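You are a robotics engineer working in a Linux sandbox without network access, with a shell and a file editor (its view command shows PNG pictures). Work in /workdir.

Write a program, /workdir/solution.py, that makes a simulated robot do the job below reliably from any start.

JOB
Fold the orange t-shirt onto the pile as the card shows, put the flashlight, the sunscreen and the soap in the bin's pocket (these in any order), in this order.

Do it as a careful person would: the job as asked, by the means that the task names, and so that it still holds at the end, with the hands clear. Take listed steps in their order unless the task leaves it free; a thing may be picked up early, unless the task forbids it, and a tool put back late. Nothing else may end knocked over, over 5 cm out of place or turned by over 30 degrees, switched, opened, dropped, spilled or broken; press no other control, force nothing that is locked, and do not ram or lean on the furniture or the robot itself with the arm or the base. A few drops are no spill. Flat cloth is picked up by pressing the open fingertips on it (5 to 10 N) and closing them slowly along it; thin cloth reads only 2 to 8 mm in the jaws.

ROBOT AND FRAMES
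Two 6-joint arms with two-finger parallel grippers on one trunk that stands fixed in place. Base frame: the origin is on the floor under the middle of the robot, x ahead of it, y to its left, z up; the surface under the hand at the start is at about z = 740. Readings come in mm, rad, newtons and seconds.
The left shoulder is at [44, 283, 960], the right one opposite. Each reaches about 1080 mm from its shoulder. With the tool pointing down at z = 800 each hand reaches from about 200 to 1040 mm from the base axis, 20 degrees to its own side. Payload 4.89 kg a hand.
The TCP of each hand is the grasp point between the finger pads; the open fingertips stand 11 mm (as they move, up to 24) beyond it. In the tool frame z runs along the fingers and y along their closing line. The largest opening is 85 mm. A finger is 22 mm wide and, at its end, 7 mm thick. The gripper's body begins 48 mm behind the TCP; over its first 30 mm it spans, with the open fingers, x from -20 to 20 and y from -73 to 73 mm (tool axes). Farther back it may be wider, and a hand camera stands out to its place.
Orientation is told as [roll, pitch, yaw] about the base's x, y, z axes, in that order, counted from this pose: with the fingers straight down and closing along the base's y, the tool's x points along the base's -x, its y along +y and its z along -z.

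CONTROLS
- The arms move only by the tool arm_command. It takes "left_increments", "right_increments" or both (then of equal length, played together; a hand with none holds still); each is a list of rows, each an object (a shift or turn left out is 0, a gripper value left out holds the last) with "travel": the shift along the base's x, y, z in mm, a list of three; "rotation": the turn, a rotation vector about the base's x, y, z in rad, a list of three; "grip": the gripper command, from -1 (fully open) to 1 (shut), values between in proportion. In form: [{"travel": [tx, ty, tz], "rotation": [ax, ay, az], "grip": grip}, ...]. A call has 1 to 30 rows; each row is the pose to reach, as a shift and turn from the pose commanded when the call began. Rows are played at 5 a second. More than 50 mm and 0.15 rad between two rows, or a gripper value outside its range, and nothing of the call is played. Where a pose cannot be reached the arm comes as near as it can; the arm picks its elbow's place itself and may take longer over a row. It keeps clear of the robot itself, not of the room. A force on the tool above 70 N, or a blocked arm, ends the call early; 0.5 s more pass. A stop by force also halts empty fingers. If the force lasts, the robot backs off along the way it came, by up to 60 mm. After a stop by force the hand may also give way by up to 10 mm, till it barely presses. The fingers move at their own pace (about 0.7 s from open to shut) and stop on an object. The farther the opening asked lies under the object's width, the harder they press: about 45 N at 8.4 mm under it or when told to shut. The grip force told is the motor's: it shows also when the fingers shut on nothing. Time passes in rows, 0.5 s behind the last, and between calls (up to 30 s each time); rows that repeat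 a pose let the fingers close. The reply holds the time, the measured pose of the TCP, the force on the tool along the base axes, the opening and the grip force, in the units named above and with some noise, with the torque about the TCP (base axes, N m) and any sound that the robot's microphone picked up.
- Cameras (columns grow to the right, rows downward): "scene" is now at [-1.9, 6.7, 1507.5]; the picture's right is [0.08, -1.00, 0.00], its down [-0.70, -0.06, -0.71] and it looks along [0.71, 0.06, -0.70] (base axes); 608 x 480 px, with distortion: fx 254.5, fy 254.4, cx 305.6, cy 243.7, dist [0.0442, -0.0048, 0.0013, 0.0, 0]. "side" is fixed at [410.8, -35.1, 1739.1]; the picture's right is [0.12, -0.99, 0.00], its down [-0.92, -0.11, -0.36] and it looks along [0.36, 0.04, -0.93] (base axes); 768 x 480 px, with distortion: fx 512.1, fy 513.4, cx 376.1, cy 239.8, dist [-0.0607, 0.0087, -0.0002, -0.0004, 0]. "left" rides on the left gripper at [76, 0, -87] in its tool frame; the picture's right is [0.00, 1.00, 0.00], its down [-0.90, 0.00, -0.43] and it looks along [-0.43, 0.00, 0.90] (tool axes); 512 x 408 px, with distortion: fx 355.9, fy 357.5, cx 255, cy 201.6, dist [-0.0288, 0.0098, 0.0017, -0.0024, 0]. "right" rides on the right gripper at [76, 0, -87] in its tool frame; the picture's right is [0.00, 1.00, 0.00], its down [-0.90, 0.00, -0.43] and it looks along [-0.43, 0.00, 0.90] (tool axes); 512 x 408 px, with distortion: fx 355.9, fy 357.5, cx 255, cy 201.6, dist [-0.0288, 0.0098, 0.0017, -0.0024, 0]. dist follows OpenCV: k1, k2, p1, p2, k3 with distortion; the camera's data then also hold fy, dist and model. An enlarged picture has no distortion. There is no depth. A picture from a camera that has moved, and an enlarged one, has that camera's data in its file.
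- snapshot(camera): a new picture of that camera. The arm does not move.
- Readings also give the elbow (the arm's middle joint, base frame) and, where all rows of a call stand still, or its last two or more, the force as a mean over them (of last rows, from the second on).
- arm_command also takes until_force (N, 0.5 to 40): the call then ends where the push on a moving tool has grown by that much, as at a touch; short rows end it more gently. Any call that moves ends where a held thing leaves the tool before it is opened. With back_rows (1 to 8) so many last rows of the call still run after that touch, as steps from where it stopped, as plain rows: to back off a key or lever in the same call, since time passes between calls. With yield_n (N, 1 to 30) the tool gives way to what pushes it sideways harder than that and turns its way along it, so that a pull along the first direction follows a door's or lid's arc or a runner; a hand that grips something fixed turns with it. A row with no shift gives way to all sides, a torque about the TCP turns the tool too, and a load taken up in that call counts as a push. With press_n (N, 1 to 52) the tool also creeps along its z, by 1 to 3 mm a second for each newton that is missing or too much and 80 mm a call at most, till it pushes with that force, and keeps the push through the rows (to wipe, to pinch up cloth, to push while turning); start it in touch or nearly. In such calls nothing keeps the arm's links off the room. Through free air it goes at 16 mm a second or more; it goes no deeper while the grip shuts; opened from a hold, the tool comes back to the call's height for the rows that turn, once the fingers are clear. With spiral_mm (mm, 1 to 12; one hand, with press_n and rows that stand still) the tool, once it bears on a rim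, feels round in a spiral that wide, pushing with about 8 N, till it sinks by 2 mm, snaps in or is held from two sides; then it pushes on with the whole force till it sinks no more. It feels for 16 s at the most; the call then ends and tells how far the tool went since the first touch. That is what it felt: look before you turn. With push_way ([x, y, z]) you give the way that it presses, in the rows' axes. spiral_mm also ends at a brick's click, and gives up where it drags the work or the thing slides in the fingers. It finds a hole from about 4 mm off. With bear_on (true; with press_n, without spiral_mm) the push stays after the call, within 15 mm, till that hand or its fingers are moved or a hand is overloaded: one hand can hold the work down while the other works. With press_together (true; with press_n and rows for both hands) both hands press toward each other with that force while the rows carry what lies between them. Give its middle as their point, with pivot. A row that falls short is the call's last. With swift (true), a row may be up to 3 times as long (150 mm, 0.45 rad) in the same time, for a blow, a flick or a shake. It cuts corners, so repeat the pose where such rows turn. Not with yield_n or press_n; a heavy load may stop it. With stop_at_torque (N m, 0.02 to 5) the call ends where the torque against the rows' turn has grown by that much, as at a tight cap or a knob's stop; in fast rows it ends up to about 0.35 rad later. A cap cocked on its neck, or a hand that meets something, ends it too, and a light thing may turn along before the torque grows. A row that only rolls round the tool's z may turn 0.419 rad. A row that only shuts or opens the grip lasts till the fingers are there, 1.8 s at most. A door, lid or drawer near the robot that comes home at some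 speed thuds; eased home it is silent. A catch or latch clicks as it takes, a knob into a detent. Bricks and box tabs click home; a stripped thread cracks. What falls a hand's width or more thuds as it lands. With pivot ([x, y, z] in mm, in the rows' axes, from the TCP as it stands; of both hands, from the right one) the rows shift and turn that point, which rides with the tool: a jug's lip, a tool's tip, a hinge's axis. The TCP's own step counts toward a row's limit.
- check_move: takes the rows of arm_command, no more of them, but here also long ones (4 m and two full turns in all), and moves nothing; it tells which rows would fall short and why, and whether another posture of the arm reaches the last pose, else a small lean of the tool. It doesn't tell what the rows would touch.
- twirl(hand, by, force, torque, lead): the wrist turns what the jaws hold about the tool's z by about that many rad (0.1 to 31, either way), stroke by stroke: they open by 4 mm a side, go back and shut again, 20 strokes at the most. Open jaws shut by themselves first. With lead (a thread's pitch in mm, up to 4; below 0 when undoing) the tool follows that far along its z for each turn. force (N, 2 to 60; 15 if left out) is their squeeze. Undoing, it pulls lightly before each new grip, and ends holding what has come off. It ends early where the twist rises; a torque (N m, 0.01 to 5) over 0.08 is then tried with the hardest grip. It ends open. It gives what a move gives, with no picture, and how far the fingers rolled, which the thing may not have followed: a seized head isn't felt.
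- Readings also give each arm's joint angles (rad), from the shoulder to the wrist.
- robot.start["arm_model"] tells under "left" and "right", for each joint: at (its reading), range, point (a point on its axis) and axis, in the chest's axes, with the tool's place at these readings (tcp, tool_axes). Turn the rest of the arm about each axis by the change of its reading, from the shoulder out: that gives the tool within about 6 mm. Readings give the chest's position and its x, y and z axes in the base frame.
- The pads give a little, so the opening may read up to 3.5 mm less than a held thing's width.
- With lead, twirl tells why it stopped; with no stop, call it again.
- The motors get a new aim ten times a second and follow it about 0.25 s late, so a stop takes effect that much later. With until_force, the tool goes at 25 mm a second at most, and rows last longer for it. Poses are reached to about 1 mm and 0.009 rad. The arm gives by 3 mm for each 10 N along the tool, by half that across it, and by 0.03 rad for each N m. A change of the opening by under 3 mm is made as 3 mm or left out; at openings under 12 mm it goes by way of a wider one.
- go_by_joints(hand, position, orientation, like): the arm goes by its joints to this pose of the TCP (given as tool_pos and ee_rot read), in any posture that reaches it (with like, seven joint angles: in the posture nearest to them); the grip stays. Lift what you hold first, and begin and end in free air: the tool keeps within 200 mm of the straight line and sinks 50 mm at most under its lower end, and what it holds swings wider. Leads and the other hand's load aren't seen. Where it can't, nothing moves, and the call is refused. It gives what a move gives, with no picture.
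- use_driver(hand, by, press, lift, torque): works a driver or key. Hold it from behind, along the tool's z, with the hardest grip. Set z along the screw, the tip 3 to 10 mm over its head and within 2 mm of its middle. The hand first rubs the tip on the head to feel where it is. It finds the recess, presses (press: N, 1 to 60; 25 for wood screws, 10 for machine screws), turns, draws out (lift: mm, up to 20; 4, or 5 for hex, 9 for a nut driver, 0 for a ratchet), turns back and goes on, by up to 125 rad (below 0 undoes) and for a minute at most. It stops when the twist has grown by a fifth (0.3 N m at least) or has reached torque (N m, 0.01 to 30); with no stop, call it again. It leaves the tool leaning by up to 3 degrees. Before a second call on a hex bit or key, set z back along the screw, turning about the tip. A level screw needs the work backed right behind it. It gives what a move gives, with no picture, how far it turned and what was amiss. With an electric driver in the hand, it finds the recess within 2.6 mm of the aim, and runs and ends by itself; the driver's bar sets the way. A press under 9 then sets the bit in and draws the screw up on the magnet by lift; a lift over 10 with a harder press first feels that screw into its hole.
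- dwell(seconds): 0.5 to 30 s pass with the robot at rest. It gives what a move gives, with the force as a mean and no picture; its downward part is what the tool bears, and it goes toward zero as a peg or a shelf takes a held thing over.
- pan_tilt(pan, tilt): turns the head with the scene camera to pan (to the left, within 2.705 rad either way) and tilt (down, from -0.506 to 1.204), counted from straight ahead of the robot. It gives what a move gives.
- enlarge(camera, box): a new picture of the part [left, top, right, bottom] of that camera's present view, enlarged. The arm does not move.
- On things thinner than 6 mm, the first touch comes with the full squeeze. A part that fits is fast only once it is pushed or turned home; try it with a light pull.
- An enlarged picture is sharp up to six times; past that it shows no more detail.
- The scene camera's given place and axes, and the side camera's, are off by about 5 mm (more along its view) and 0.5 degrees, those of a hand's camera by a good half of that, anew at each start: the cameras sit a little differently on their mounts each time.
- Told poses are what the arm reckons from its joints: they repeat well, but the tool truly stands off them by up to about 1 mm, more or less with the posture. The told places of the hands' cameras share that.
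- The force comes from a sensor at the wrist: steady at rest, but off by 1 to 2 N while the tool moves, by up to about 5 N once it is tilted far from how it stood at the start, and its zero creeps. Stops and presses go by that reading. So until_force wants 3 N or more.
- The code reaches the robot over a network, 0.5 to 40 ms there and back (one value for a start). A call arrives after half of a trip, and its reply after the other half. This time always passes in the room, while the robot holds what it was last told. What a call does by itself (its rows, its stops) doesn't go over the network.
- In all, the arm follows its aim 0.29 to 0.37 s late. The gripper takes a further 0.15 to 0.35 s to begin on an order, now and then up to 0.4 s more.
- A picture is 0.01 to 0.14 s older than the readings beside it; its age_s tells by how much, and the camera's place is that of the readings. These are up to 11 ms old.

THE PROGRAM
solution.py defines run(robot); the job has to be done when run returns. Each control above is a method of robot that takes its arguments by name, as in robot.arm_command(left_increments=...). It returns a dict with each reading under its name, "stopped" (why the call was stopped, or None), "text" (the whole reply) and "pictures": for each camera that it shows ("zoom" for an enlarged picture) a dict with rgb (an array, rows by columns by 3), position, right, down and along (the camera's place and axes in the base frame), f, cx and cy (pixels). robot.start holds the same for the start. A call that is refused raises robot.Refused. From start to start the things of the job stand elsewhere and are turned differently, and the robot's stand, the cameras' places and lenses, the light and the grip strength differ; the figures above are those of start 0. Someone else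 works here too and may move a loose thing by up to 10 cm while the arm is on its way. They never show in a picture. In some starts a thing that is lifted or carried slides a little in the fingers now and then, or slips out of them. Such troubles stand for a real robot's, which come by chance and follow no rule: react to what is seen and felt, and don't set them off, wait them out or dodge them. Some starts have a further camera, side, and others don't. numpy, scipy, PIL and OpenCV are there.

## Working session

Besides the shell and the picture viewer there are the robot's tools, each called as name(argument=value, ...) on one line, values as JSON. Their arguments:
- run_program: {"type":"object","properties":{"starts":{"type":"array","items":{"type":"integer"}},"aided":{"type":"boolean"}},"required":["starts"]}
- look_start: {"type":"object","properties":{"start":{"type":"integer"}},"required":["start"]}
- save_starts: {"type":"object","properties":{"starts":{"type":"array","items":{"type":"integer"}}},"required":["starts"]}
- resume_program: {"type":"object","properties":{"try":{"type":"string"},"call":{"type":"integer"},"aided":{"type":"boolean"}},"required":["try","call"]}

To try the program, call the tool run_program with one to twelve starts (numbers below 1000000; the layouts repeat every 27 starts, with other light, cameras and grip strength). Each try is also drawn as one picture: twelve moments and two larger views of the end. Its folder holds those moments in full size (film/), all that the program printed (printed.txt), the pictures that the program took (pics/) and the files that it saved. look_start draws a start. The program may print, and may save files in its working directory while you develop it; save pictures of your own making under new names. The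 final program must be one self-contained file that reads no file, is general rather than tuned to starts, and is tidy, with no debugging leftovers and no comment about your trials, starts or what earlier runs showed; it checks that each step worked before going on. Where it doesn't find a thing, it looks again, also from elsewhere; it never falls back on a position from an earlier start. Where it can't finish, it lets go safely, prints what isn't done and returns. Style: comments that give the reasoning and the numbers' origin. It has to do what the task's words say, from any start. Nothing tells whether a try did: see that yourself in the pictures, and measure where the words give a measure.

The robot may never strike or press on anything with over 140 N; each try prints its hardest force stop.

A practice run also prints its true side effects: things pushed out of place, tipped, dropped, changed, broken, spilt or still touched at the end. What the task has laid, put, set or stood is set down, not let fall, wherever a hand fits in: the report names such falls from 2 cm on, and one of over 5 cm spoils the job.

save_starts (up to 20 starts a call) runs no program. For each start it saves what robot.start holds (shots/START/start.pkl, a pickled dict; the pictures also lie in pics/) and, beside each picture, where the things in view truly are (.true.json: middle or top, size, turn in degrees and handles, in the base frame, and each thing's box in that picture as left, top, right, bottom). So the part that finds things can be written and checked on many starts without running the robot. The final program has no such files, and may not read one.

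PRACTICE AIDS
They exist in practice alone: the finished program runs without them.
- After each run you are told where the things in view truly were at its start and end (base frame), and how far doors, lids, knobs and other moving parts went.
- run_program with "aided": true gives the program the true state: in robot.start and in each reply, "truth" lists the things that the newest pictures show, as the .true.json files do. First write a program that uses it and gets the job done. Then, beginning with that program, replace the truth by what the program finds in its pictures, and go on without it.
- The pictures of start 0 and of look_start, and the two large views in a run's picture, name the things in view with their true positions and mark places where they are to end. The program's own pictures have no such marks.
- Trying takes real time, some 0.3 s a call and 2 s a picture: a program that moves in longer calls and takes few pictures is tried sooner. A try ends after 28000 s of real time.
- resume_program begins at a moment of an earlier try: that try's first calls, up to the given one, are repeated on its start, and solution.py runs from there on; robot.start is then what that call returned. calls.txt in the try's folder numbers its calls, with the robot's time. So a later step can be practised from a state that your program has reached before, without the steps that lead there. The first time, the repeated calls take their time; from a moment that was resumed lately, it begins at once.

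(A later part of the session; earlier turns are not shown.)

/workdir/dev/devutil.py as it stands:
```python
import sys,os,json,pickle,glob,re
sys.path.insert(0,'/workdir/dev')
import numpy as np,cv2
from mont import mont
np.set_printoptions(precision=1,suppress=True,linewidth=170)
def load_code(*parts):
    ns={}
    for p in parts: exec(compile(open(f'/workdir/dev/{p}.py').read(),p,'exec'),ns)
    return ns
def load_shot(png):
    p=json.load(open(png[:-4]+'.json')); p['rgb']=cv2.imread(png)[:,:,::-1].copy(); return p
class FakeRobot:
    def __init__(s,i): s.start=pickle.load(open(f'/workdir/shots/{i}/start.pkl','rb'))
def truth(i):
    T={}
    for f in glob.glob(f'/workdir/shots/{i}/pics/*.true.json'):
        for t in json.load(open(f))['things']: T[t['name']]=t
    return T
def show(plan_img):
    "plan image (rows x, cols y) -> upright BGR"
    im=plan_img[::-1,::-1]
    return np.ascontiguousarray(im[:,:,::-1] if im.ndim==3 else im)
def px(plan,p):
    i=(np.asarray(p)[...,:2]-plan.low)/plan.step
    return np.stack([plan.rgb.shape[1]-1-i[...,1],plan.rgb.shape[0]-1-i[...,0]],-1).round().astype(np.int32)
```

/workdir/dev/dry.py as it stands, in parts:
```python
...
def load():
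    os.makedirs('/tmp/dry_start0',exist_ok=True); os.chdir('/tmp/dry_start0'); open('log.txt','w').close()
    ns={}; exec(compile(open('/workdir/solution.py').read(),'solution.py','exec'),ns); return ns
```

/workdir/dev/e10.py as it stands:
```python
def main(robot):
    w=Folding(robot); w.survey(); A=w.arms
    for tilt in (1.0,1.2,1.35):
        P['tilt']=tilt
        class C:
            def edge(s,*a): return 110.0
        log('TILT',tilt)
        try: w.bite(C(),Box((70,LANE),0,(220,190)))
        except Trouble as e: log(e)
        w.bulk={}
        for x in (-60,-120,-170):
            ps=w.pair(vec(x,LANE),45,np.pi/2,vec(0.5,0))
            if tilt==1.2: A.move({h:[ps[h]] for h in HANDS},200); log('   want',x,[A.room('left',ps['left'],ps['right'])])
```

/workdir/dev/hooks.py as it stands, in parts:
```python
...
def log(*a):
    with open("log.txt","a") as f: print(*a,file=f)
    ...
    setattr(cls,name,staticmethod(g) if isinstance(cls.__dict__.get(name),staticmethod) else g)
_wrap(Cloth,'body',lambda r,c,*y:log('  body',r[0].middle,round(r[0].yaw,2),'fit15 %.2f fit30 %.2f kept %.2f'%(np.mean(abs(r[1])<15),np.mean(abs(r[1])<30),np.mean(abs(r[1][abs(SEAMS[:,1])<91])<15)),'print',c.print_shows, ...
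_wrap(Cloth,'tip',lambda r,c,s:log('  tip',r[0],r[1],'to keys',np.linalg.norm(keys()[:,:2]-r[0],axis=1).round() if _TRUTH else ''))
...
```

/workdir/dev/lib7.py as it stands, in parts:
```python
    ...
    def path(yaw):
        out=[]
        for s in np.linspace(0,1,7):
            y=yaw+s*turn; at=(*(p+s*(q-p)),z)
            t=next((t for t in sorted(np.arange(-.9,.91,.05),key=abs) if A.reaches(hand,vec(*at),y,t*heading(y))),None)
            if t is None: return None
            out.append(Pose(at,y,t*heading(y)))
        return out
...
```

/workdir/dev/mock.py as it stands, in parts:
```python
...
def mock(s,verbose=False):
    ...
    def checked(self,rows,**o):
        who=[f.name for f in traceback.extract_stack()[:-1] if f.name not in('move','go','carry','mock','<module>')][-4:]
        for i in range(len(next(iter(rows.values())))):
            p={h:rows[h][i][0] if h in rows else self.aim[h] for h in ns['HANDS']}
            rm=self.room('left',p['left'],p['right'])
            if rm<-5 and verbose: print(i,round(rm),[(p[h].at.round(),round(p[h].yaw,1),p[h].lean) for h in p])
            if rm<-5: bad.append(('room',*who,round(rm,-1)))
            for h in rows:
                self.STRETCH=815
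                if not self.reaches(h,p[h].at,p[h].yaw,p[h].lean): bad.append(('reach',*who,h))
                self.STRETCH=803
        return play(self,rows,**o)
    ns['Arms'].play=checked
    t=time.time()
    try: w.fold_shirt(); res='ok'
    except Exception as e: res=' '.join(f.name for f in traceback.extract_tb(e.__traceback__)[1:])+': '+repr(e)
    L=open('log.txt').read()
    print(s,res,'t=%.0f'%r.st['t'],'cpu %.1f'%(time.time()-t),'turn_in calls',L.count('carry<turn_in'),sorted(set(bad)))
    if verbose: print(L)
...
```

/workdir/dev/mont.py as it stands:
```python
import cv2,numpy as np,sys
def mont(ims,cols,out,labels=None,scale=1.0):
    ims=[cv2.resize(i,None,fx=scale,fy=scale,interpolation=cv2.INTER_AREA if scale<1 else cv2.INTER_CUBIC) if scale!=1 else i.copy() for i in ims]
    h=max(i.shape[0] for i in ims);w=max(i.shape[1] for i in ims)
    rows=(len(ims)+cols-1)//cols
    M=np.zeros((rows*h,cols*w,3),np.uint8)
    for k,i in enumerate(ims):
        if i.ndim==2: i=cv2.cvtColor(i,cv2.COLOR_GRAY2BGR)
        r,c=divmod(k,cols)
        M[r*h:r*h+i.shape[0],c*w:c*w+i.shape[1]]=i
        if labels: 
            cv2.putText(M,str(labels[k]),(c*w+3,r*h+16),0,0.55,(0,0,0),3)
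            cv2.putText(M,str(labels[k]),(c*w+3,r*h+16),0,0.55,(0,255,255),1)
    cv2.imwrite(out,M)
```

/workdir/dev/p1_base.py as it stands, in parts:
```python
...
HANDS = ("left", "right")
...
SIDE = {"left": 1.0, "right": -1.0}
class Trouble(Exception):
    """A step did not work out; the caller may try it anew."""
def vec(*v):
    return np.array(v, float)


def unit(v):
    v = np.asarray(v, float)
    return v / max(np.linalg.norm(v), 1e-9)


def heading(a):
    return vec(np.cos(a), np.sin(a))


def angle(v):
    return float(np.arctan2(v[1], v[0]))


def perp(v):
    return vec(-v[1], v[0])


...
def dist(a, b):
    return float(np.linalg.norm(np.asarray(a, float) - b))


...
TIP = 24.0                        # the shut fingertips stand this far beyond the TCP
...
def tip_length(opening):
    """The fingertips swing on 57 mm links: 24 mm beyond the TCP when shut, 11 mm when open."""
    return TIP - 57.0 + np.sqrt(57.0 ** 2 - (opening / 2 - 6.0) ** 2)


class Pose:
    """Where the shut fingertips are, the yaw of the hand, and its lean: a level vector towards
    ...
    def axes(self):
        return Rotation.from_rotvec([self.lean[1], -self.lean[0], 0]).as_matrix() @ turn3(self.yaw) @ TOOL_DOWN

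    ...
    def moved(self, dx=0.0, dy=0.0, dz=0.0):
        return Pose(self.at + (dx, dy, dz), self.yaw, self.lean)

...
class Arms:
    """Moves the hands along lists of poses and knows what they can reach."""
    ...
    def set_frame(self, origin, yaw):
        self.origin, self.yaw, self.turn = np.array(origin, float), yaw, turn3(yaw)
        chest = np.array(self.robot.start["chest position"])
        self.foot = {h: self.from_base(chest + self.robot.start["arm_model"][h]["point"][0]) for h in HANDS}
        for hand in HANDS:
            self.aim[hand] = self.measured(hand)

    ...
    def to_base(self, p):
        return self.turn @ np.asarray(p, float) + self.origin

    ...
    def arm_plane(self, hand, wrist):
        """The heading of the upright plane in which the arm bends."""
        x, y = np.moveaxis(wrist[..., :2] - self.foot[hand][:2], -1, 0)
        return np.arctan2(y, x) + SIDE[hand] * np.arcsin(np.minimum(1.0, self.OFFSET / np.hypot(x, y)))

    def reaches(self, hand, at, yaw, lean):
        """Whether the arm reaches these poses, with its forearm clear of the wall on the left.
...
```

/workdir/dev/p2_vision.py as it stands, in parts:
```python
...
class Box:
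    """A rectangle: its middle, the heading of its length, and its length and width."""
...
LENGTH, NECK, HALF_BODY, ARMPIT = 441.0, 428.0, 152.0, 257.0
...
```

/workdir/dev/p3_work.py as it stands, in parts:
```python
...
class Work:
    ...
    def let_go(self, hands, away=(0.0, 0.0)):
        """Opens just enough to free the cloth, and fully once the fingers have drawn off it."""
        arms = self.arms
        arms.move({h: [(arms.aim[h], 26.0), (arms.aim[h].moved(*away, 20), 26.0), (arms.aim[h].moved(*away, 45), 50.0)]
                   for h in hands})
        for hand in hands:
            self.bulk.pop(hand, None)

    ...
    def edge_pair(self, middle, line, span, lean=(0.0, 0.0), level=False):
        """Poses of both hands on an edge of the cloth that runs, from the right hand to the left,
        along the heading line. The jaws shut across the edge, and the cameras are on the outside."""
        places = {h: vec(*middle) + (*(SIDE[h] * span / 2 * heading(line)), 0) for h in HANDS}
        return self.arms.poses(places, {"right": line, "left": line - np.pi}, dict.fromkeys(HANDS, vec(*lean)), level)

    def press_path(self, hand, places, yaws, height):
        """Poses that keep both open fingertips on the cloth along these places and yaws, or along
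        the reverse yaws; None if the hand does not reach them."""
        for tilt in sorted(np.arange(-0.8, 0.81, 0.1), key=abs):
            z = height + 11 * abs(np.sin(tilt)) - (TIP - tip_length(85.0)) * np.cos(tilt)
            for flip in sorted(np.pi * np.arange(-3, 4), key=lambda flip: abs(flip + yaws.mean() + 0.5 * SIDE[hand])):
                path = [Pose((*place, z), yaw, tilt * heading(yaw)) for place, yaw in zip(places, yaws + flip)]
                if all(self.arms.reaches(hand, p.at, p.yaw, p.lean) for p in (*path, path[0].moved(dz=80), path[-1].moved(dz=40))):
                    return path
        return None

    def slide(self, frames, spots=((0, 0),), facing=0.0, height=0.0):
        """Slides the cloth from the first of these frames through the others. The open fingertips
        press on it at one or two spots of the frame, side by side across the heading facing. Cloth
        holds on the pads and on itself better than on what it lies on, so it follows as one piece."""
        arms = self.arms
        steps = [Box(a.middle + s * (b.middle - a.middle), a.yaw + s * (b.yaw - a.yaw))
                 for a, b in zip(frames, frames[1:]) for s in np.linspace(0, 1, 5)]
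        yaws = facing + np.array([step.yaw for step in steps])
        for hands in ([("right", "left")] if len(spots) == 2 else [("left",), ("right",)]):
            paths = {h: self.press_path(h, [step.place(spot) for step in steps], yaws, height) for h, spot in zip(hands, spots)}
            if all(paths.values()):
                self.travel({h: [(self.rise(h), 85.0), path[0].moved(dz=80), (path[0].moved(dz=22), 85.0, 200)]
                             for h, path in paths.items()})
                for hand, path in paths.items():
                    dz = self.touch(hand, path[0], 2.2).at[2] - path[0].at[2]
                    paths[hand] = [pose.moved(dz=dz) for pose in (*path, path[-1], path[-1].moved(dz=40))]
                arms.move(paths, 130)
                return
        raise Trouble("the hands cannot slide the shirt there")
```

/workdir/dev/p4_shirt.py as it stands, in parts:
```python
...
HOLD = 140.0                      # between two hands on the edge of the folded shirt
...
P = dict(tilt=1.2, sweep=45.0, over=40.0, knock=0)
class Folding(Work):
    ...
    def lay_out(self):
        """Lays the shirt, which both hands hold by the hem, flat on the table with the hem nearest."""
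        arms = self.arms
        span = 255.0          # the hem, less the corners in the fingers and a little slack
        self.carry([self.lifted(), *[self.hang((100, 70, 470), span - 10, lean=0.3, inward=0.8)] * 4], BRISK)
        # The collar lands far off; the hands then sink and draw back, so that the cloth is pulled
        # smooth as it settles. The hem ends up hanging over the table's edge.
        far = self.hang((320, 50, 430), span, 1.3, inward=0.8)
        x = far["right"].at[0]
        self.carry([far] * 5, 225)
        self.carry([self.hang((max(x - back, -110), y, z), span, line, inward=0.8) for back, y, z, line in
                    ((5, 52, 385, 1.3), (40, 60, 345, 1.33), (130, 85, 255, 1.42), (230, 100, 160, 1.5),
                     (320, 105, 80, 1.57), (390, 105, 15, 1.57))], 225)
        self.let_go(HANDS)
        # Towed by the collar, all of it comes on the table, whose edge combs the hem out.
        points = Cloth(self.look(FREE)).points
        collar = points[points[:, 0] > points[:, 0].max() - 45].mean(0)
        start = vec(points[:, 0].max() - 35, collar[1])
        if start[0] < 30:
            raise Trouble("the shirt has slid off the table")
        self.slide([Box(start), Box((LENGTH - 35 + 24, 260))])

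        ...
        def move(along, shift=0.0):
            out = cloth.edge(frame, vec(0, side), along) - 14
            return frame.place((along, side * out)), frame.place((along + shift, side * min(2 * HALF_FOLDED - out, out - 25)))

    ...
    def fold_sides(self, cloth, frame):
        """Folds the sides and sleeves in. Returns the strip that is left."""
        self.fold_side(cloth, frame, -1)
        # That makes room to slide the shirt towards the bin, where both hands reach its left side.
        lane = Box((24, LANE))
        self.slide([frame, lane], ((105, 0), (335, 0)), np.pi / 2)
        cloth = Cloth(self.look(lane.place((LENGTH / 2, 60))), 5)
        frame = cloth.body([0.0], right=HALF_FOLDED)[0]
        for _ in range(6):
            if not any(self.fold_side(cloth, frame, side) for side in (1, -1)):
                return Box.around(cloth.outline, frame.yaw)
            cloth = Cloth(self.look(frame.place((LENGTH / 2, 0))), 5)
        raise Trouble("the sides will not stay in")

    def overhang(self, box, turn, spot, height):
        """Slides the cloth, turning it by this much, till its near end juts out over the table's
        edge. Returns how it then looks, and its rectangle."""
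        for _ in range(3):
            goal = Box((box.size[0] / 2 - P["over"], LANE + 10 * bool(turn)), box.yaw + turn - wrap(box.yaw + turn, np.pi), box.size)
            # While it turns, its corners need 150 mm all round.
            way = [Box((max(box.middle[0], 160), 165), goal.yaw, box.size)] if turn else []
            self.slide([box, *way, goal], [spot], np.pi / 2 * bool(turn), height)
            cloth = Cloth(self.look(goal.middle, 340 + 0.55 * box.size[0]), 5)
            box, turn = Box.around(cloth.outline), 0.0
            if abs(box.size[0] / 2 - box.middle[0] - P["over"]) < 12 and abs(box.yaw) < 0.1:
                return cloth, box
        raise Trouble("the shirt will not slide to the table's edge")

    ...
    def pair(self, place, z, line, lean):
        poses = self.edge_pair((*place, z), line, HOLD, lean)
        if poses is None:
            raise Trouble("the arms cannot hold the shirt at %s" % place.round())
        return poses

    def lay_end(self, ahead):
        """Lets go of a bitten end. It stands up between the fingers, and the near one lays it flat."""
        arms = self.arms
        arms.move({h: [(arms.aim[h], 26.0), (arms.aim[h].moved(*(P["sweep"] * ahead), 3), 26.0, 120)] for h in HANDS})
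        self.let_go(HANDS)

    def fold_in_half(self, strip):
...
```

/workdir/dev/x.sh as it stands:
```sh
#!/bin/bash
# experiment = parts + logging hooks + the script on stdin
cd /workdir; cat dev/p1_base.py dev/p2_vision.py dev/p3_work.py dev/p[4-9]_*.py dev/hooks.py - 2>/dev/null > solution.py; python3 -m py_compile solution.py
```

```bash
cd /workdir/dev; python3 - <<'EOF'
def sub(f,a,b,n=1):
    s=open(f).read(); assert s.count(a)>=1,(f,a); open(f,'w').write(s.replace(a,b) if n==0 else s.replace(a,b,n))
s=open('p3_work.py').read()
i=s.index('    def press_path'); j=s.index('    def slide(self')
s=s[:i]+'''    def press_path(self, hand, places, yaws, slack, height):
        """Poses that keep both open fingertips on the cloth along these places, with these yaws or
        their reverse, give or take slack; None if the hand does not reach them."""
        turn, flip, tilt = (a.ravel() for a in np.meshgrid(
            np.linspace(-slack, slack, 11), np.arange(-3, 4) * np.pi, np.arange(-0.8, 0.81, 0.1)))
        yaws = yaws + (turn + flip)[:, None]
        lean = tilt[:, None, None] * np.moveaxis(heading(yaws), 0, -1)
        z = height + 11 * np.abs(np.sin(tilt)) - (TIP - tip_length(85.0)) * np.cos(tilt)
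        at = np.concatenate([np.broadcast_to(places, lean.shape), np.broadcast_to(z[:, None, None], (*yaws.shape, 1))], -1)
        good = (self.arms.reaches(hand, at, yaws, lean) & self.arms.reaches(hand, at + (0, 0, 80), yaws, lean)).all(1)
        cost = np.abs(tilt) + 0.2 * np.abs(turn) + 0.05 * np.abs(yaws.mean(1) + 0.5 * SIDE[hand])
        k = np.argmin(np.where(good, cost, np.inf))
        return [Pose(*pose) for pose in zip(at[k], yaws[k], lean[k])] if good[k] else None

'''+s[j:]
open('p3_work.py','w').write(s)
sub('p3_work.py','spots=((0, 0),), facing=0.0, height=0.0):','spots=((0, 0),), slack=np.pi / 2, height=0.0):')
sub('p3_work.py','''side by side across the heading facing. Cloth
        holds''','''side by side across it give or take slack. Cloth
        holds''')
sub('p3_work.py','yaws = facing + np.array','yaws = np.array')
sub('p3_work.py','for step in steps], yaws, height) for','for step in steps], yaws, slack, height)\n                     for')
sub('p4_shirt.py','Box((LENGTH - 35 + 24, 260))])','Box((LENGTH - 35 + 24, 260))], slack=0.0)')
sub('p4_shirt.py','((105, 0), (335, 0)), np.pi / 2)','((105, 0), (335, 0)))')
sub('p4_shirt.py','[spot], np.pi / 2 * bool(turn), height)','[spot], height=height)')
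sub('hooks.py',"lambda r,c,*y:log","lambda r,c,*y,**k:log")
EOF
cd ..; dev/x.sh < dev/e10.py; cd dev; python3 mock.py 2>&1 | cut -c1-300
```

```text
0 fold_shirt fold_sides slide slide: Trouble('the hands cannot slide the shirt there') t=56 cpu 1.0 turn_in calls 1 []
1 ok t=131 cpu 1.6 turn_in calls 2 [('reach', 'fold_shirt', 'fold_in_half', 'lay_end', 'left'), ('reach', 'fold_shirt', 'fold_in_half', 'lay_end', 'let_go', 'left'), ('reach', 'fold_shirt', 'fold_in_half', 'lay_end', 'let_go', 'right'), ('reach', 'fold_shirt', 'fold_in_half', 'lay_end', 'right'), ('
2 ok t=141 cpu 2.0 turn_in calls 3 [('reach', 'fold_shirt', 'fold_in_half', 'lay_end', 'left'), ('reach', 'fold_shirt', 'fold_in_half', 'lay_end', 'let_go', 'left'), ('reach', 'fold_shirt', 'fold_in_half', 'lay_end', 'let_go', 'right'), ('reach', 'fold_shirt', 'fold_in_half', 'lay_end', 'right'), ('
3 ok t=141 cpu 2.0 turn_in calls 3 [('reach', 'fold_shirt', 'fold_in_half', 'lay_end', 'left'), ('reach', 'fold_shirt', 'fold_in_half', 'lay_end', 'let_go', 'left'), ('reach', 'fold_shirt', 'fold_in_half', 'lay_end', 'let_go', 'right'), ('reach', 'fold_shirt', 'fold_in_half', 'lay_end', 'right'), ('
4 ok t=133 cpu 1.6 turn_in calls 2 [('reach', 'fold_shirt', 'fold_in_half', 'lay_end', 'left'), ('reach', 'fold_shirt', 'fold_in_half', 'lay_end', 'let_go', 'left'), ('reach', 'fold_shirt', 'fold_in_half', 'lay_end', 'let_go', 'right'), ('reach', 'fold_shirt', 'fold_in_half', 'lay_end', 'right'), ('
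5 ok t=132 cpu 1.7 turn_in calls 2 [('reach', 'fold_shirt', 'fold_in_half', 'lay_end', 'left'), ('reach', 'fold_shirt', 'fold_in_half', 'lay_end', 'let_go', 'left'), ('reach', 'fold_shirt', 'fold_in_half', 'lay_end', 'let_go', 'right'), ('reach', 'fold_shirt', 'fold_in_half', 'lay_end', 'right'), ('
6 fold_shirt lay_on_pile pair: Trouble('the arms cannot hold the shirt at [ 421. -155.]') t=126 cpu 1.7 turn_in calls 3 [('reach', 'fold_shirt', 'fold_in_half', 'lay_end', 'left'), ('reach', 'fold_shirt', 'fold_in_half', 'lay_end', 'let_go', 'left'), ('reach', 'fold_shirt', 'fold_in_half', 'lay_end'
7 fold_shirt fold_sides slide slide: Trouble('the hands cannot slide the shirt there') t=61 cpu 0.9 turn_in calls 2 []
8 fold_shirt fold_sides slide slide: Trouble('the hands cannot slide the shirt there') t=56 cpu 0.9 turn_in calls 1 []
9 ok t=139 cpu 1.5 turn_in calls 3 [('reach', 'fold_in_half', 'look', 'travel', 'travel', 'right'), ('reach', 'fold_shirt', 'fold_in_half', 'bite', 'left'), ('reach', 'fold_shirt', 'fold_in_half', 'lay_end', 'left'), ('reach', 'fold_shirt', 'fold_in_half', 'lay_end', 'let_go', 'left'), ('reach', 'fo
10 fold_shirt spread take_hem pinch_tip: Trouble('the left hand cannot get at the shirt') t=2 cpu 0.1 turn_in calls 0 []
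11 ok t=134 cpu 1.7 turn_in calls 2 [('reach', 'fold_in_half', 'look', 'travel', 'travel', 'right'), ('reach', 'fold_shirt', 'fold_in_half', 'bite', 'left'), ('reach', 'fold_shirt', 'fold_in_half', 'lay_end', 'left'), ('reach', 'fold_shirt', 'fold_in_half', 'lay_end', 'let_go', 'left'), ('reach', 'f
12 fold_shirt fold_sides slide slide: Trouble('the hands cannot slide the shirt there') t=61 cpu 1.0 turn_in calls 2 []
13 fold_shirt fold_sides slide slide: Trouble('the hands cannot slide the shirt there') t=53 cpu 0.6 turn_in calls 1 []
14 fold_shirt fold_sides slide slide: Trouble('the hands cannot slide the shirt there') t=61 cpu 0.9 turn_in calls 2 []
15 ok t=133 cpu 1.7 turn_in calls 2 [('reach', 'fold_shirt', 'fold_in_half', 'bite', 'left'), ('reach', 'fold_shirt', 'fold_in_half', 'lay_end', 'left'), ('reach', 'fold_shirt', 'fold_in_half', 'lay_end', 'let_go', 'left'), ('reach', 'fold_shirt', 'fold_in_half', 'lay_end', 'let_go', 'right'), ('rea
16 ok t=141 cpu 2.1 turn_in calls 3 [('reach', 'fold_in_half', 'look', 'travel', 'travel', 'right'), ('reach', 'fold_shirt', 'fold_in_half', 'bite', 'left'), ('reach', 'fold_shirt', 'fold_in_half', 'lay_end', 'left'), ('reach', 'fold_shirt', 'fold_in_half', 'lay_end', 'let_go', 'left'), ('reach', 'f
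17 fold_shirt fold_sides slide slide: Trouble('the hands cannot slide the shirt there') t=54 cpu 0.7 turn_in calls 1 []
18 ok t=138 cpu 1.6 turn_in calls 3 [('reach', 'fold_in_half', 'look', 'travel', 'travel', 'right'), ('reach', 'fold_shirt', 'fold_in_half', 'bite', 'left'), ('reach', 'fold_shirt', 'fold_in_half', 'lay_end', 'left'), ('reach', 'fold_shirt', 'fold_in_half', 'lay_end', 'let_go', 'left'), ('reach', 'f
19 ok t=146 cpu 1.9 turn_in calls 4 [('reach', 'fold_in_half', 'look', 'travel', 'travel', 'right'), ('reach', 'fold_shirt', 'fold_in_half', 'lay_end', 'left'), ('reach', 'fold_shirt', 'fold_in_half', 'lay_end', 'let_go', 'left'), ('reach', 'fold_shirt', 'fold_in_half', 'lay_end', 'let_go', 'right')
20 ok t=136 cpu 2.1 turn_in calls 2 [('reach', 'fold_shirt', 'fold_in_half', 'lay_end', 'left'), ('reach', 'fold_shirt', 'fold_in_half', 'lay_end', 'let_go', 'left'), ('reach', 'fold_shirt', 'fold_in_half', 'lay_end', 'let_go', 'right'), ('reach', 'fold_shirt', 'fold_in_half', 'lay_end', 'right'), (
21 fold_shirt fold_sides slide slide: Trouble('the hands cannot slide the shirt there') t=54 cpu 0.7 turn_in calls 1 []
22 fold_shirt fold_sides slide slide: Trouble('the hands cannot slide the shirt there') t=56 cpu 0.9 turn_in calls 1 []
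23 ok t=140 cpu 2.1 turn_in calls 3 [('reach', 'fold_shirt', 'fold_in_half', 'lay_end', 'left'), ('reach', 'fold_shirt', 'fold_in_half', 'lay_end', 'let_go', 'left'), ('reach', 'fold_shirt', 'fold_in_half', 'lay_end', 'let_go', 'right'), ('reach', 'fold_shirt', 'fold_in_half', 'lay_end', 'right'), (
24 fold_shirt fold_sides slide slide: Trouble('the hands cannot slide the shirt there') t=56 cpu 0.9 turn_in calls 1 []
25 ok t=136 cpu 2.0 turn_in calls 2 [('reach', 'fold_in_half', 'look', 'travel', 'travel', 'right'), ('reach', 'fold_shirt', 'fold_in_half', 'bite', 'left'), ('reach', 'fold_shirt', 'fold_in_half', 'lay_end', 'left'), ('reach', 'fold_shirt', 'fold_in_half', 'lay_end', 'let_go', 'left'), ('reach', 'f
26 ok t=141 cpu 1.8 turn_in calls 3 [('reach', 'fold_in_half', 'look', 'travel', 'travel', 'right'), ('reach', 'fold_shirt', 'fold_in_half', 'lay_end', 'left'), ('reach', 'fold_shirt', 'fold_in_half', 'lay_end', 'let_go', 'left'), ('reach', 'fold_shirt', 'fold_in_half', 'lay_end', 'let_go', 'right')
```

```bash
cd /workdir/dev; python3 - <<'EOF'
def sub(f,a,b,n=1):
    s=open(f).read(); assert s.count(a)>=1,(f,a); open(f,'w').write(s.replace(a,b) if n==0 else s.replace(a,b,n))
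sub('p4_shirt.py','((105, 0), (335, 0)))','((65, -45), (330, -25)))')
sub('p3_work.py','at + (0, 0, 80), yaws, lean)).all(1)','at + (0, 0, 55), yaws, lean)).all(1)')
sub('p3_work.py','path[0].moved(dz=80), (path[0]','path[0].moved(dz=65), (path[0]')
sub('p3_work.py','''        for hands in ([("right", "left")] if len(spots) == 2 else [("left",), ("right",)]):
            paths = {h: self.press_path(h, [step.place(spot) for step in steps], yaws, slack, height)
                     for h, spot in zip(hands, spots)}''','''        both = [dict(zip(("right", "left"), spots))] if len(spots) == 2 else []
        for choice in both + [{hand: np.mean(spots, 0)} for hand in HANDS]:
            paths = {h: self.press_path(h, [step.place(spot) for step in steps], yaws, slack, height)
                     for h, spot in choice.items()}''')
sub('p4_shirt.py','''        poses = self.edge_pair((*place, z), line, HOLD, lean)
        if poses is None:
            raise Trouble("the arms cannot hold the shirt at %s" % place.round())
        return poses
''','''        """As edge_pair, but a place out of reach is drawn in towards the robot."""
        for back in range(0, 100, 6):
            poses = self.edge_pair((place[0] - back, place[1], z), line, HOLD, lean)
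            if poses:
                return poses
        raise Trouble("the arms cannot hold the shirt at %s" % place.round())
''')
sub('p4_shirt.py','''        arms.move({h: [(arms.aim[h], 26.0), (arms.aim[h].moved(*(P["sweep"] * ahead), 3), 26.0, 120)] for h in HANDS})
        self.let_go(HANDS)
''','''        left, right = (arms.aim[h] for h in HANDS)
        place, line = (left.at + right.at) / 2, angle(left.at - right.at)
        way = [self.pair(place[:2] + P["sweep"] * ahead, place[2] + dz, line, left.lean) for dz in (3, 45)]
        arms.move({h: [(arms.aim[h], 26.0), (way[0][h], 26.0, 120), way[1][h]] for h in HANDS})
        self.bulk = {}
''')
sub('mock.py',"bad.append(('reach',*who,h))","bad.append('/'.join(who[-3:])+':'+h[0])")
sub('mock.py',"bad.append(('room',*who,round(rm,-1)))","bad.append('ROOM '+'/'.join(who[-3:])+str(round(rm,-1)))")
sub('mock.py',"sorted(set(bad))","' '.join(sorted(set(bad))).replace('fold_shirt/','').replace('travel/travel','tr')")
sub('mock.py',"'turn_in calls',L.count('carry<turn_in')","'turns',L.count('carry<turn_in'),'touch',L.count('touch<slide')")
EOF
cd ..; dev/x.sh < dev/e10.py; cd dev; python3 mock.py 2>&1 | cut -c1-200
```

```text
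0 ok t=139 cpu 1.9 turns 3 touch 6 fold_in_half/bite:l fold_in_half:l lay_on_pile/bite:l
1 ok t=131 cpu 1.6 turns 2 touch 6 ROOM slide/slide/touch-10.0
2 ok t=139 cpu 1.8 turns 3 touch 6 
3 ok t=140 cpu 1.9 turns 3 touch 6 
4 ok t=132 cpu 1.5 turns 2 touch 6 
5 ok t=130 cpu 1.5 turns 2 touch 6 
6 ok t=140 cpu 1.8 turns 3 touch 6 
7 ok t=144 cpu 1.7 turns 4 touch 6 fold_in_half:l
8 ok t=139 cpu 1.7 turns 3 touch 6 fold_in_half/bite:l fold_in_half:l lay_on_pile/bite:l
9 ok t=137 cpu 1.3 turns 3 touch 6 fold_in_half/bite:l fold_in_half:l lay_on_pile/bite:l
10 fold_shirt spread take_hem pinch_tip: Trouble('the left hand cannot get at the shirt') t=2 cpu 0.1 turns 0 touch 0 
11 ok t=132 cpu 1.4 turns 2 touch 6 fold_in_half/bite:l fold_in_half:l lay_on_pile/bite:l
12 ok t=145 cpu 1.8 turns 4 touch 6 fold_in_half:l
13 ok t=136 cpu 1.5 turns 3 touch 6 fold_in_half/bite:l fold_in_half:l lay_on_pile/bite:l
14 ok t=143 cpu 1.6 turns 4 touch 5 fold_in_half/bite:l fold_in_half:l lay_on_pile/bite:l
15 ok t=131 cpu 1.5 turns 2 touch 6 fold_in_half/bite:l lay_on_pile/bite:l
16 ok t=140 cpu 1.9 turns 3 touch 6 fold_in_half/bite:l fold_in_half:l lay_on_pile/bite:l
17 ok t=136 cpu 1.4 turns 3 touch 6 fold_in_half/bite:l fold_in_half:l lay_on_pile/bite:l
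18 ok t=137 cpu 1.5 turns 3 touch 6 fold_in_half/bite:l fold_in_half:l lay_on_pile/bite:l
19 ok t=145 cpu 1.8 turns 4 touch 6 
20 ok t=134 cpu 2.0 turns 2 touch 6 lay_on_pile/bite:l
21 ok t=137 cpu 1.5 turns 3 touch 6 fold_in_half/bite:l fold_in_half:l lay_on_pile/bite:l lay_on_pile:l
22 ok t=138 cpu 1.7 turns 3 touch 6 fold_in_half/bite:l fold_in_half:l lay_on_pile/bite:l
23 ok t=139 cpu 2.0 turns 3 touch 6 
24 ok t=138 cpu 1.7 turns 3 touch 6 fold_in_half/bite:l fold_in_half:l lay_on_pile/bite:l
25 ok t=134 cpu 2.0 turns 2 touch 6 fold_in_half/bite:l fold_in_half:l lay_on_pile/bite:l
26 ok t=139 cpu 1.9 turns 3 touch 6 
```

run_program(starts=[0,4,14,21,25])

```text
start 0: the program ran to its end; ended at 8 s after 6 calls; force stops 0; side effects: none; picture: runs/015_start0/film.png
truly, at the start (base frame, mm): orange t-shirt middle [921.0, 360.0, 766.0], its own corners (two of the hem, then the upper outer ends) [[939.0, 356.0, 741.0], [899.0, 409.0, 741.0], [873.0, 443.0, 745.0], [995.0, 295.0, 741.0]], the middle of its top edge [908.0, 475.0, 741.0], 24% lying open; flashlight middle [763.0, -334.0, 755.0], turned -36.0 degrees; bin's pocket top [674.0, 46.0, 744.0], turned 170.0 degrees; sunscreen middle [883.0, -295.0, 787.0], turned -111.0 degrees; soap middle [758.0, -204.0, 754.0], turned -84.0 degrees
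truly, at the end (base frame, mm): orange t-shirt middle [921.0, 360.0, 766.0], its own corners (two of the hem, then the upper outer ends) [[939.0, 356.0, 741.0], [899.0, 409.0, 741.0], [873.0, 443.0, 745.0], [995.0, 295.0, 741.0]], the middle of its top edge [908.0, 475.0, 741.0], 24% lying open; flashlight middle [763.0, -334.0, 755.0], turned -36.0 degrees; bin's pocket top [674.0, 46.0, 744.0], turned 170.0 degrees; sunscreen middle [883.0, -295.0, 787.0], turned -111.0 degrees; soap middle [758.0, -204.0, 754.0], turned -84.0 degrees; camp bin middle [819.0, 21.0, 758.0], turned -100.0 degrees; folded green t-shirt middle [869.0, 7.0, 754.0], turned -101.0 degrees; folded green t-shirt middle [871.0, 9.0, 775.0], turned -99.0 degrees

start 4: the program ran to its end; ended at 22 s after 15 calls; force stops 0; side effects: none; picture: runs/015_start4/film.png
truly, at the start (base frame, mm): orange t-shirt middle [914.0, 257.0, 766.0], its own corners (two of the hem, then the upper outer ends) [[931.0, 249.0, 741.0], [902.0, 309.0, 741.0], [883.0, 347.0, 745.0], [974.0, 179.0, 741.0]], the middle of its top edge [923.0, 372.0, 741.0], 24% lying open; flashlight middle [942.0, -351.0, 755.0], turned 13.0 degrees; bin's pocket top [646.0, -109.0, 744.0], turned 179.0 degrees; sunscreen middle [734.0, -287.0, 787.0], turned -159.0 degrees; soap middle [717.0, -439.0, 754.0], turned 118.0 degrees
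truly, at the end (base frame, mm): orange t-shirt middle [914.0, 257.0, 766.0], its own corners (two of the hem, then the upper outer ends) [[931.0, 249.0, 741.0], [902.0, 309.0, 741.0], [883.0, 347.0, 745.0], [974.0, 179.0, 741.0]], the middle of its top edge [923.0, 372.0, 741.0], 24% lying open; flashlight middle [942.0, -351.0, 755.0], turned 13.0 degrees; bin's pocket top [646.0, -109.0, 744.0], turned 179.0 degrees; sunscreen middle [734.0, -287.0, 787.0], turned -159.0 degrees; soap middle [717.0, -439.0, 754.0], turned 118.0 degrees; camp bin middle [793.0, -111.0, 758.0], turned -91.0 degrees; folded green t-shirt middle [845.0, -113.0, 754.0], turned -92.0 degrees; folded green t-shirt middle [846.0, -115.0, 775.0], turned -90.0 degrees

start 14: the program ran to its end; ended at 6 s after 6 calls; force stops 0; side effects: none; picture: runs/015_start14/film.png
truly, at the start (base frame, mm): orange t-shirt middle [872.0, 489.0, 766.0], its own corners (two of the hem, then the upper outer ends) [[890.0, 482.0, 741.0], [857.0, 541.0, 741.0], [836.0, 577.0, 745.0], [936.0, 414.0, 741.0]], the middle of its top edge [875.0, 604.0, 741.0], 24% lying open; flashlight middle [890.0, -156.0, 755.0], turned -85.0 degrees; bin's pocket top [672.0, 139.0, 744.0], turned 167.0 degrees; sunscreen middle [761.0, -177.0, 787.0], turned -80.0 degrees; soap middle [659.0, -124.0, 754.0], turned -62.0 degrees
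truly, at the end (base frame, mm): orange t-shirt middle [872.0, 489.0, 766.0], its own corners (two of the hem, then the upper outer ends) [[890.0, 482.0, 741.0], [857.0, 541.0, 741.0], [836.0, 577.0, 745.0], [936.0, 414.0, 741.0]], the middle of its top edge [875.0, 604.0, 741.0], 24% lying open; flashlight middle [890.0, -156.0, 755.0], turned -85.0 degrees; bin's pocket top [672.0, 139.0, 744.0], turned 167.0 degrees; sunscreen middle [761.0, -177.0, 787.0], turned -80.0 degrees; soap middle [659.0, -124.0, 754.0], turned -62.0 degrees; camp bin middle [817.0, 107.0, 758.0], turned -103.0 degrees; folded green t-shirt middle [866.0, 92.0, 754.0], turned -104.0 degrees; folded green t-shirt middle [868.0, 92.0, 775.0], turned -101.0 degrees

start 21: the program ran to its end; ended at 6 s after 6 calls; force stops 0; side effects: none; picture: runs/015_start21/film.png
truly, at the start (base frame, mm): orange t-shirt middle [795.0, 401.0, 766.0], its own corners (two of the hem, then the upper outer ends) [[813.0, 394.0, 741.0], [780.0, 452.0, 741.0], [758.0, 488.0, 745.0], [861.0, 326.0, 741.0]], the middle of its top edge [796.0, 515.0, 741.0], 24% lying open; flashlight middle [897.0, -155.0, 755.0], turned -33.0 degrees; bin's pocket top [694.0, 84.0, 744.0], turned -176.0 degrees; sunscreen middle [812.0, -107.0, 787.0], turned -101.0 degrees; soap middle [669.0, -168.0, 754.0], turned 52.0 degrees
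truly, at the end (base frame, mm): orange t-shirt middle [795.0, 401.0, 766.0], its own corners (two of the hem, then the upper outer ends) [[813.0, 394.0, 741.0], [780.0, 452.0, 741.0], [758.0, 488.0, 745.0], [861.0, 326.0, 741.0]], the middle of its top edge [796.0, 515.0, 741.0], 24% lying open; flashlight middle [897.0, -155.0, 755.0], turned -33.0 degrees; bin's pocket top [694.0, 84.0, 744.0], turned -176.0 degrees; sunscreen middle [812.0, -107.0, 787.0], turned -101.0 degrees; soap middle [669.0, -168.0, 754.0], turned 52.0 degrees; camp bin middle [841.0, 95.0, 758.0], turned -86.0 degrees; folded green t-shirt middle [895.0, 103.0, 754.0], turned -87.0 degrees; folded green t-shirt middle [894.0, 96.0, 775.0], turned -85.0 degrees

start 25: the program ran to its end; ended at 11 s after 9 calls; force stops 0; side effects: none; picture: runs/015_start25/film.png
truly, at the start (base frame, mm): orange t-shirt middle [850.0, 407.0, 766.0], its own corners (two of the hem, then the upper outer ends) [[867.0, 400.0, 741.0], [836.0, 459.0, 741.0], [815.0, 496.0, 745.0], [913.0, 331.0, 741.0]], the middle of its top edge [854.0, 522.0, 741.0], 24% lying open; flashlight middle [797.0, -329.0, 755.0], turned -170.0 degrees; bin's pocket top [661.0, 11.0, 744.0], turned 174.0 degrees; sunscreen middle [948.0, -256.0, 787.0], turned -168.0 degrees; soap middle [738.0, -237.0, 754.0], turned -160.0 degrees; camp bin middle [808.0, -4.0, 758.0], turned -96.0 degrees
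truly, at the end (base frame, mm): orange t-shirt middle [850.0, 407.0, 766.0], its own corners (two of the hem, then the upper outer ends) [[867.0, 400.0, 741.0], [836.0, 459.0, 741.0], [815.0, 496.0, 745.0], [913.0, 331.0, 741.0]], the middle of its top edge [854.0, 522.0, 741.0], 24% lying open; flashlight middle [797.0, -329.0, 755.0], turned -170.0 degrees; bin's pocket top [661.0, 11.0, 744.0], turned 174.0 degrees; sunscreen middle [948.0, -256.0, 787.0], turned -168.0 degrees; soap middle [738.0, -237.0, 754.0], turned -160.0 degrees; camp bin middle [808.0, -4.0, 758.0], turned -96.0 degrees; folded green t-shirt middle [859.0, -13.0, 754.0], turned -97.0 degrees; folded green t-shirt middle [861.0, -12.0, 775.0], turned -94.0 degrees
```

```bash
cd /workdir; for s in 0 4 14 21 25; do echo "== $s"; grep -vE "box|snap|survey" runs/015_start$s/log.txt | sed 's/real=[0-9]* //; s/F\[[^]]*\]//g; s/arm_ //; s/<main//' | cut -c1-260; done | grep -vE "^the|want" | head -90
```

```text
== 0
frame [564.6 189.1 740. ] -0.001376738487686764 wall 638.0723343707551 bin [ 249.9 -165.1] -0.17413891051615538
TILT 1.0
[4] travel<travel<bite t=5.2 L[-14. 200. 108.] y-1.6 l0.60  w85.3 R[-14.  61. 107.] y1.6 l0.60  w85.3
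[5] carry<bite t=7.6 L[-24. 200.  12.] y-1.6 l0.92  w85.3 R[-25.  60.  -9.] y1.6 l0.90  w85.3 TEXT left : row 4 (row 4: the arm would meet the robot's body; short by 23.0 mm and 0.07 rad)
[-1][h], 0.0)] for h in HANDS})
    ~~~~~~~~~~~~~~^^^^^^^^^^^^^^^^^^^^^^^^^^^^^^^^^^^^^^^^^
  File "solution.py", line 246, in play
    stopped = self.call("arm_command", **args, **options)["stopped"]
              ~~~~~~~~~^^^^^^^^^^^^^^^^^^^^^^^^^^^^^^^^^^
  File "solution.py", line 1079, in _logged
    rep=_call(self,name,**args); _N[0]+=1; _ARMS[:]=[self]
  File "solution.py", line 228, in call
    reply = getattr(self.robot, name)(**args)
           ~~~~~~~~~~~~^^
Refused: row 1 steps farther than a row can; nothing moved

== 4
frame [565.   21.1 740. ] -0.006089965773568831 wall 725.3211385833649 bin [ 230.2 -136.5] -0.020322981752558263
TILT 1.0
[4] travel<travel<bite t=4.2 L[-14. 199. 107.] y-1.6 l0.70  w85.2 R[-14.  59. 107.] y1.6 l0.70  w85.2
[5] carry<bite t=6.3 L[ 26. 199.  35.] y-1.6 l1.00  w85.2 R[26. 60. 35.] y1.6 l0.99  w85.2
[6] bite t=8.2 L[ 26. 199.  35.] y-1.6 l1.00  w0.0 R[26. 60. 35.] y1.6 l1.00  w0.0
TILT 1.2
[7] travel<travel<bite t=9.7 L[-13. 199. 107.] y-1.6 l0.71  w85.2 R[-13.  59. 106.] y1.6 l0.70  w85.2
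[8] carry<bite t=11.9 L[ 20. 199.  41.] y-1.6 l1.20  w85.2 R[20. 59. 41.] y1.6 l1.20  w85.2
[9] bite t=14.0 L[ 20. 199.  41.] y-1.6 l1.20  w0.0 R[20. 59. 41.] y1.6 l1.20  w0.0
[10] main t=15.9 L[-60. 199.  44.] y-1.6 l0.50  w0.0 R[-60.  59.  44.] y1.6 l0.50  w0.0
[11] main t=17.1 L[-120.  199.   45.] y-1.6 l0.42  w0.0 R[-120.   60.   44.] y1.6 l0.51  w0.0
[12] main t=18.1 L[-170.  199.   45.] y-1.6 l0.20  w0.0 R[-169.   59.   44.] y1.6 l0.50  w0.0
TILT 1.35
[13] travel<travel<bite t=19.9 L[-14. 199. 107.] y-1.6 l0.70  w85.2 R[-14.  59. 107.] y1.6 l0.70  w84.9
[14] carry<bite t=21.5 L[-33. 198.  11.] y-1.6 l1.19  w85.2 R[-35.  60.   1.] y1.6 l1.25  w84.9 TEXT left : row 5 (row 5: joint 4 at its end (1 is at the shoulder); short by 11.0 mm and 0.052 rad)
[-1][h], 0.0)] for h in HANDS})
    ~~~~~~~~~~~~~~^^^^^^^^^^^^^^^^^^^^^^^^^^^^^^^^^^^^^^^^^
  File "solution.py", line 246, in play
    stopped = self.call("arm_command", **args, **options)["stopped"]
              ~~~~~~~~~^^^^^^^^^^^^^^^^^^^^^^^^^^^^^^^^^^
  File "solution.py", line 1079, in _logged
    rep=_call(self,name,**args); _N[0]+=1; _ARMS[:]=[self]
  File "solution.py", line 228, in call
    reply = getattr(self.robot, name)(**args)
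           ~~~~~~~~~~~~^^
Refused: row 1 steps farther than a row can; nothing moved

== 14
frame [566.1 279.8 740. ] -0.004460601523929679 wall 661.9612644127147 bin [ 250.3 -171.6] -0.2119339600743421
TILT 1.0
[4] travel<travel<bite t=4.6 L[-14. 200. 107.] y-1.6 l0.60  w85.1 R[-14.  60. 107.] y1.6 l0.70  w85.1
[5] carry<bite t=6.0 L[-22. 200.  21.] y-1.6 l0.90  w85.1 R[-26.  61.  -9.] y1.6 l0.90  w85.1 TEXT left : row 4 (row 4: the arm would meet the robot's body; short by 33.0 mm and 0.105 rad)
[-1][h], 0.0)] for h in HANDS})
    ~~~~~~~~~~~~~~^^^^^^^^^^^^^^^^^^^^^^^^^^^^^^^^^^^^^^^^^
  File "solution.py", line 246, in play
    stopped = self.call("arm_command", **args, **options)["stopped"]
              ~~~~~~~~~^^^^^^^^^^^^^^^^^^^^^^^^^^^^^^^^^^
  File "solution.py", line 1079, in _logged
    rep=_call(self,name,**args); _N[0]+=1; _ARMS[:]=[self]
  File "solution.py", line 228, in call
    reply = getattr(self.robot, name)(**args)
           ~~~~~~~~~~~~^^
Refused: row 1 steps farther than a row can; nothing moved

== 21
frame [570.6 236.7 740. ] 0.001546704750765817 wall 653.9231113319024 bin [ 264.5 -146.6] 0.07241532813613279
TILT 1.0
[4] travel<travel<bite t=4.0 L[-14. 201. 108.] y-1.6 l0.61  w85.1 R[-14.  59. 108.] y1.6 l0.70  w85.1
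[5] carry<bite t=5.5 L[-23. 200.  18.] y-1.6 l0.91  w85.1 R[-25.  59.  -8.] y1.6 l0.90  w85.1 TEXT left : row 4 (row 4: the arm would meet the robot's body; short by 29.0 mm and 0.087 rad)
[-1][h], 0.0)] for h in HANDS})
    ~~~~~~~~~~~~~~^^^^^^^^^^^^^^^^^^^^^^^^^^^^^^^^^^^^^^^^^
  File "solution.py", line 246, in play
    stopped = self.call("arm_command", **args, **options)["stopped"]
              ~~~~~~~~~^^^^^^^^^^^^^^^^^^^^^^^^^^^^^^^^^^
  File "solution.py", line 1079, in _logged
    rep=_call(self,name,**args); _N[0]+=1; _ARMS[:]=[self]
  File "solution.py", line 228, in call
    reply = getattr(self.robot, name)(**args)
```

```bash
cd /workdir; grep -E "TEXT" runs/015_start25/log.txt | sed 's/real=[0-9]* //; s/F\[[^]]*\]//g' | cut -c1-250; grep -h "robot's body" runs/01[0-4]*/log.txt | sed 's/real=[0-9]* //; s/F\[[^]]*\]//g' | cut -c1-230 | head -5; cd dev; python3 - <<'EOF'
from devutil import *
ns=load_code('p1_base'); globals().update(ns)
import pickle,re
def arms(s,run):
    st=pickle.load(open(f'/workdir/shots/{s}/start.pkl','rb'))
    class R: start=st
    A=Arms(R); m=re.search(r'frame \[ *(\S+) +(\S+) +(\S+) *\] (\S+)',open(f'/workdir/runs/{run}_start{s}/log.txt').read())
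    A.set_frame([float(m.group(i)) for i in (1,2,3)],float(m.group(4))); return A
def info(A,h,p):
    along=p.axes[:,2]; wrist=p.tcp-242*along; pl=A.arm_plane(h,wrist); ac=vec(*perp(heading(pl)),0)
    end=wrist-100*unit(np.cross(along,ac))+SIDE[h]*134*ac
    return 'foot',A.foot[h].round(),'wrist-foot',(wrist-A.foot[h]).round(),'end-foot',(end-A.foot[h]).round(),'span',round(dist(end,A.foot[h])),'base wrist',A.to_base(wrist).round(),'base end',A.to_base(end).round()
for s,at,l in ((0,(-24,200,12),0.92),(14,(-22,200,21),0.9),(21,(-23,200,18),0.91),(4,(-33,198,11),1.19),(4,(20,199,41),1.2),(4,(-170,199,45),0.2)):
    print(s,*info(arms(s,'015'),'left',Pose(at,-1.57,(l,0))))
st=pickle.load(open('/workdir/shots/0/start.pkl','rb')); print(st['arm_model']['left']['point'],st['arm_model']['left']['range'])
EOF
```

```text
[8] arm_ carry<bite<main t=11.2 L[-27. 201.  17.] y-1.6 l1.01  w85.2 R[-31.  61.  -3.] y1.6 l1.09  w85.2 TEXT left : row 4 (row 4: the arm would meet the robot's body; short by 22.0 mm and 0.087 rad)
0 foot [-505.  230.  220.] wrist-foot [269. -30. -47.] end-foot [ 158.   68. -124.] span 212 base wrist [329. 389. 913.] base end [218. 487. 836.]
14 foot [-507.  138.  220.] wrist-foot [276.  62. -34.] end-foot [ 134.  116. -103.] span 205 base wrist [337. 481. 926.] base end [194. 535. 857.]
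21 foot [-510.  184.  220.] wrist-foot [277.  16. -39.] end-foot [ 149.   93. -112.] span 209 base wrist [337. 436. 921.] base end [209. 514. 848.]
4 foot [-508.  396.  220.] wrist-foot [ 228. -198. -110.] end-foot [ 224.  -59. -203.] span 308 base wrist [286. 221. 850.] base end [284. 360. 757.]
4 foot [-508.  396.  220.] wrist-foot [ 280. -197.  -83.] end-foot [ 271.  -58. -176.] span 329 base wrist [338. 221. 877.] base end [331. 360. 784.]
4 foot [-508.  396.  220.] wrist-foot [ 285. -197.   85.] end-foot [216. -45.  66.] span 231 base wrist [ 343.  221. 1046.] base end [ 276.  373. 1026.]
[[60.0, 420.0, 0.0], [43.6, 283.0, 0.0], [43.6, 283.0, 0.0], [87.1, 409.7, 424.1], [472.7, 363.7, 370.8], [457.7, 237.6, 370.8], [557.1, 225.8, 271.0]] [[-2.96706, 2.96706], [-1.65806, 1.95477], [0.0, 0.0], [0.03491, 2.86234], [-1.15192, 4.76475], [-2.96706, 2.96706], [-3.05433, 3.05433]]
```

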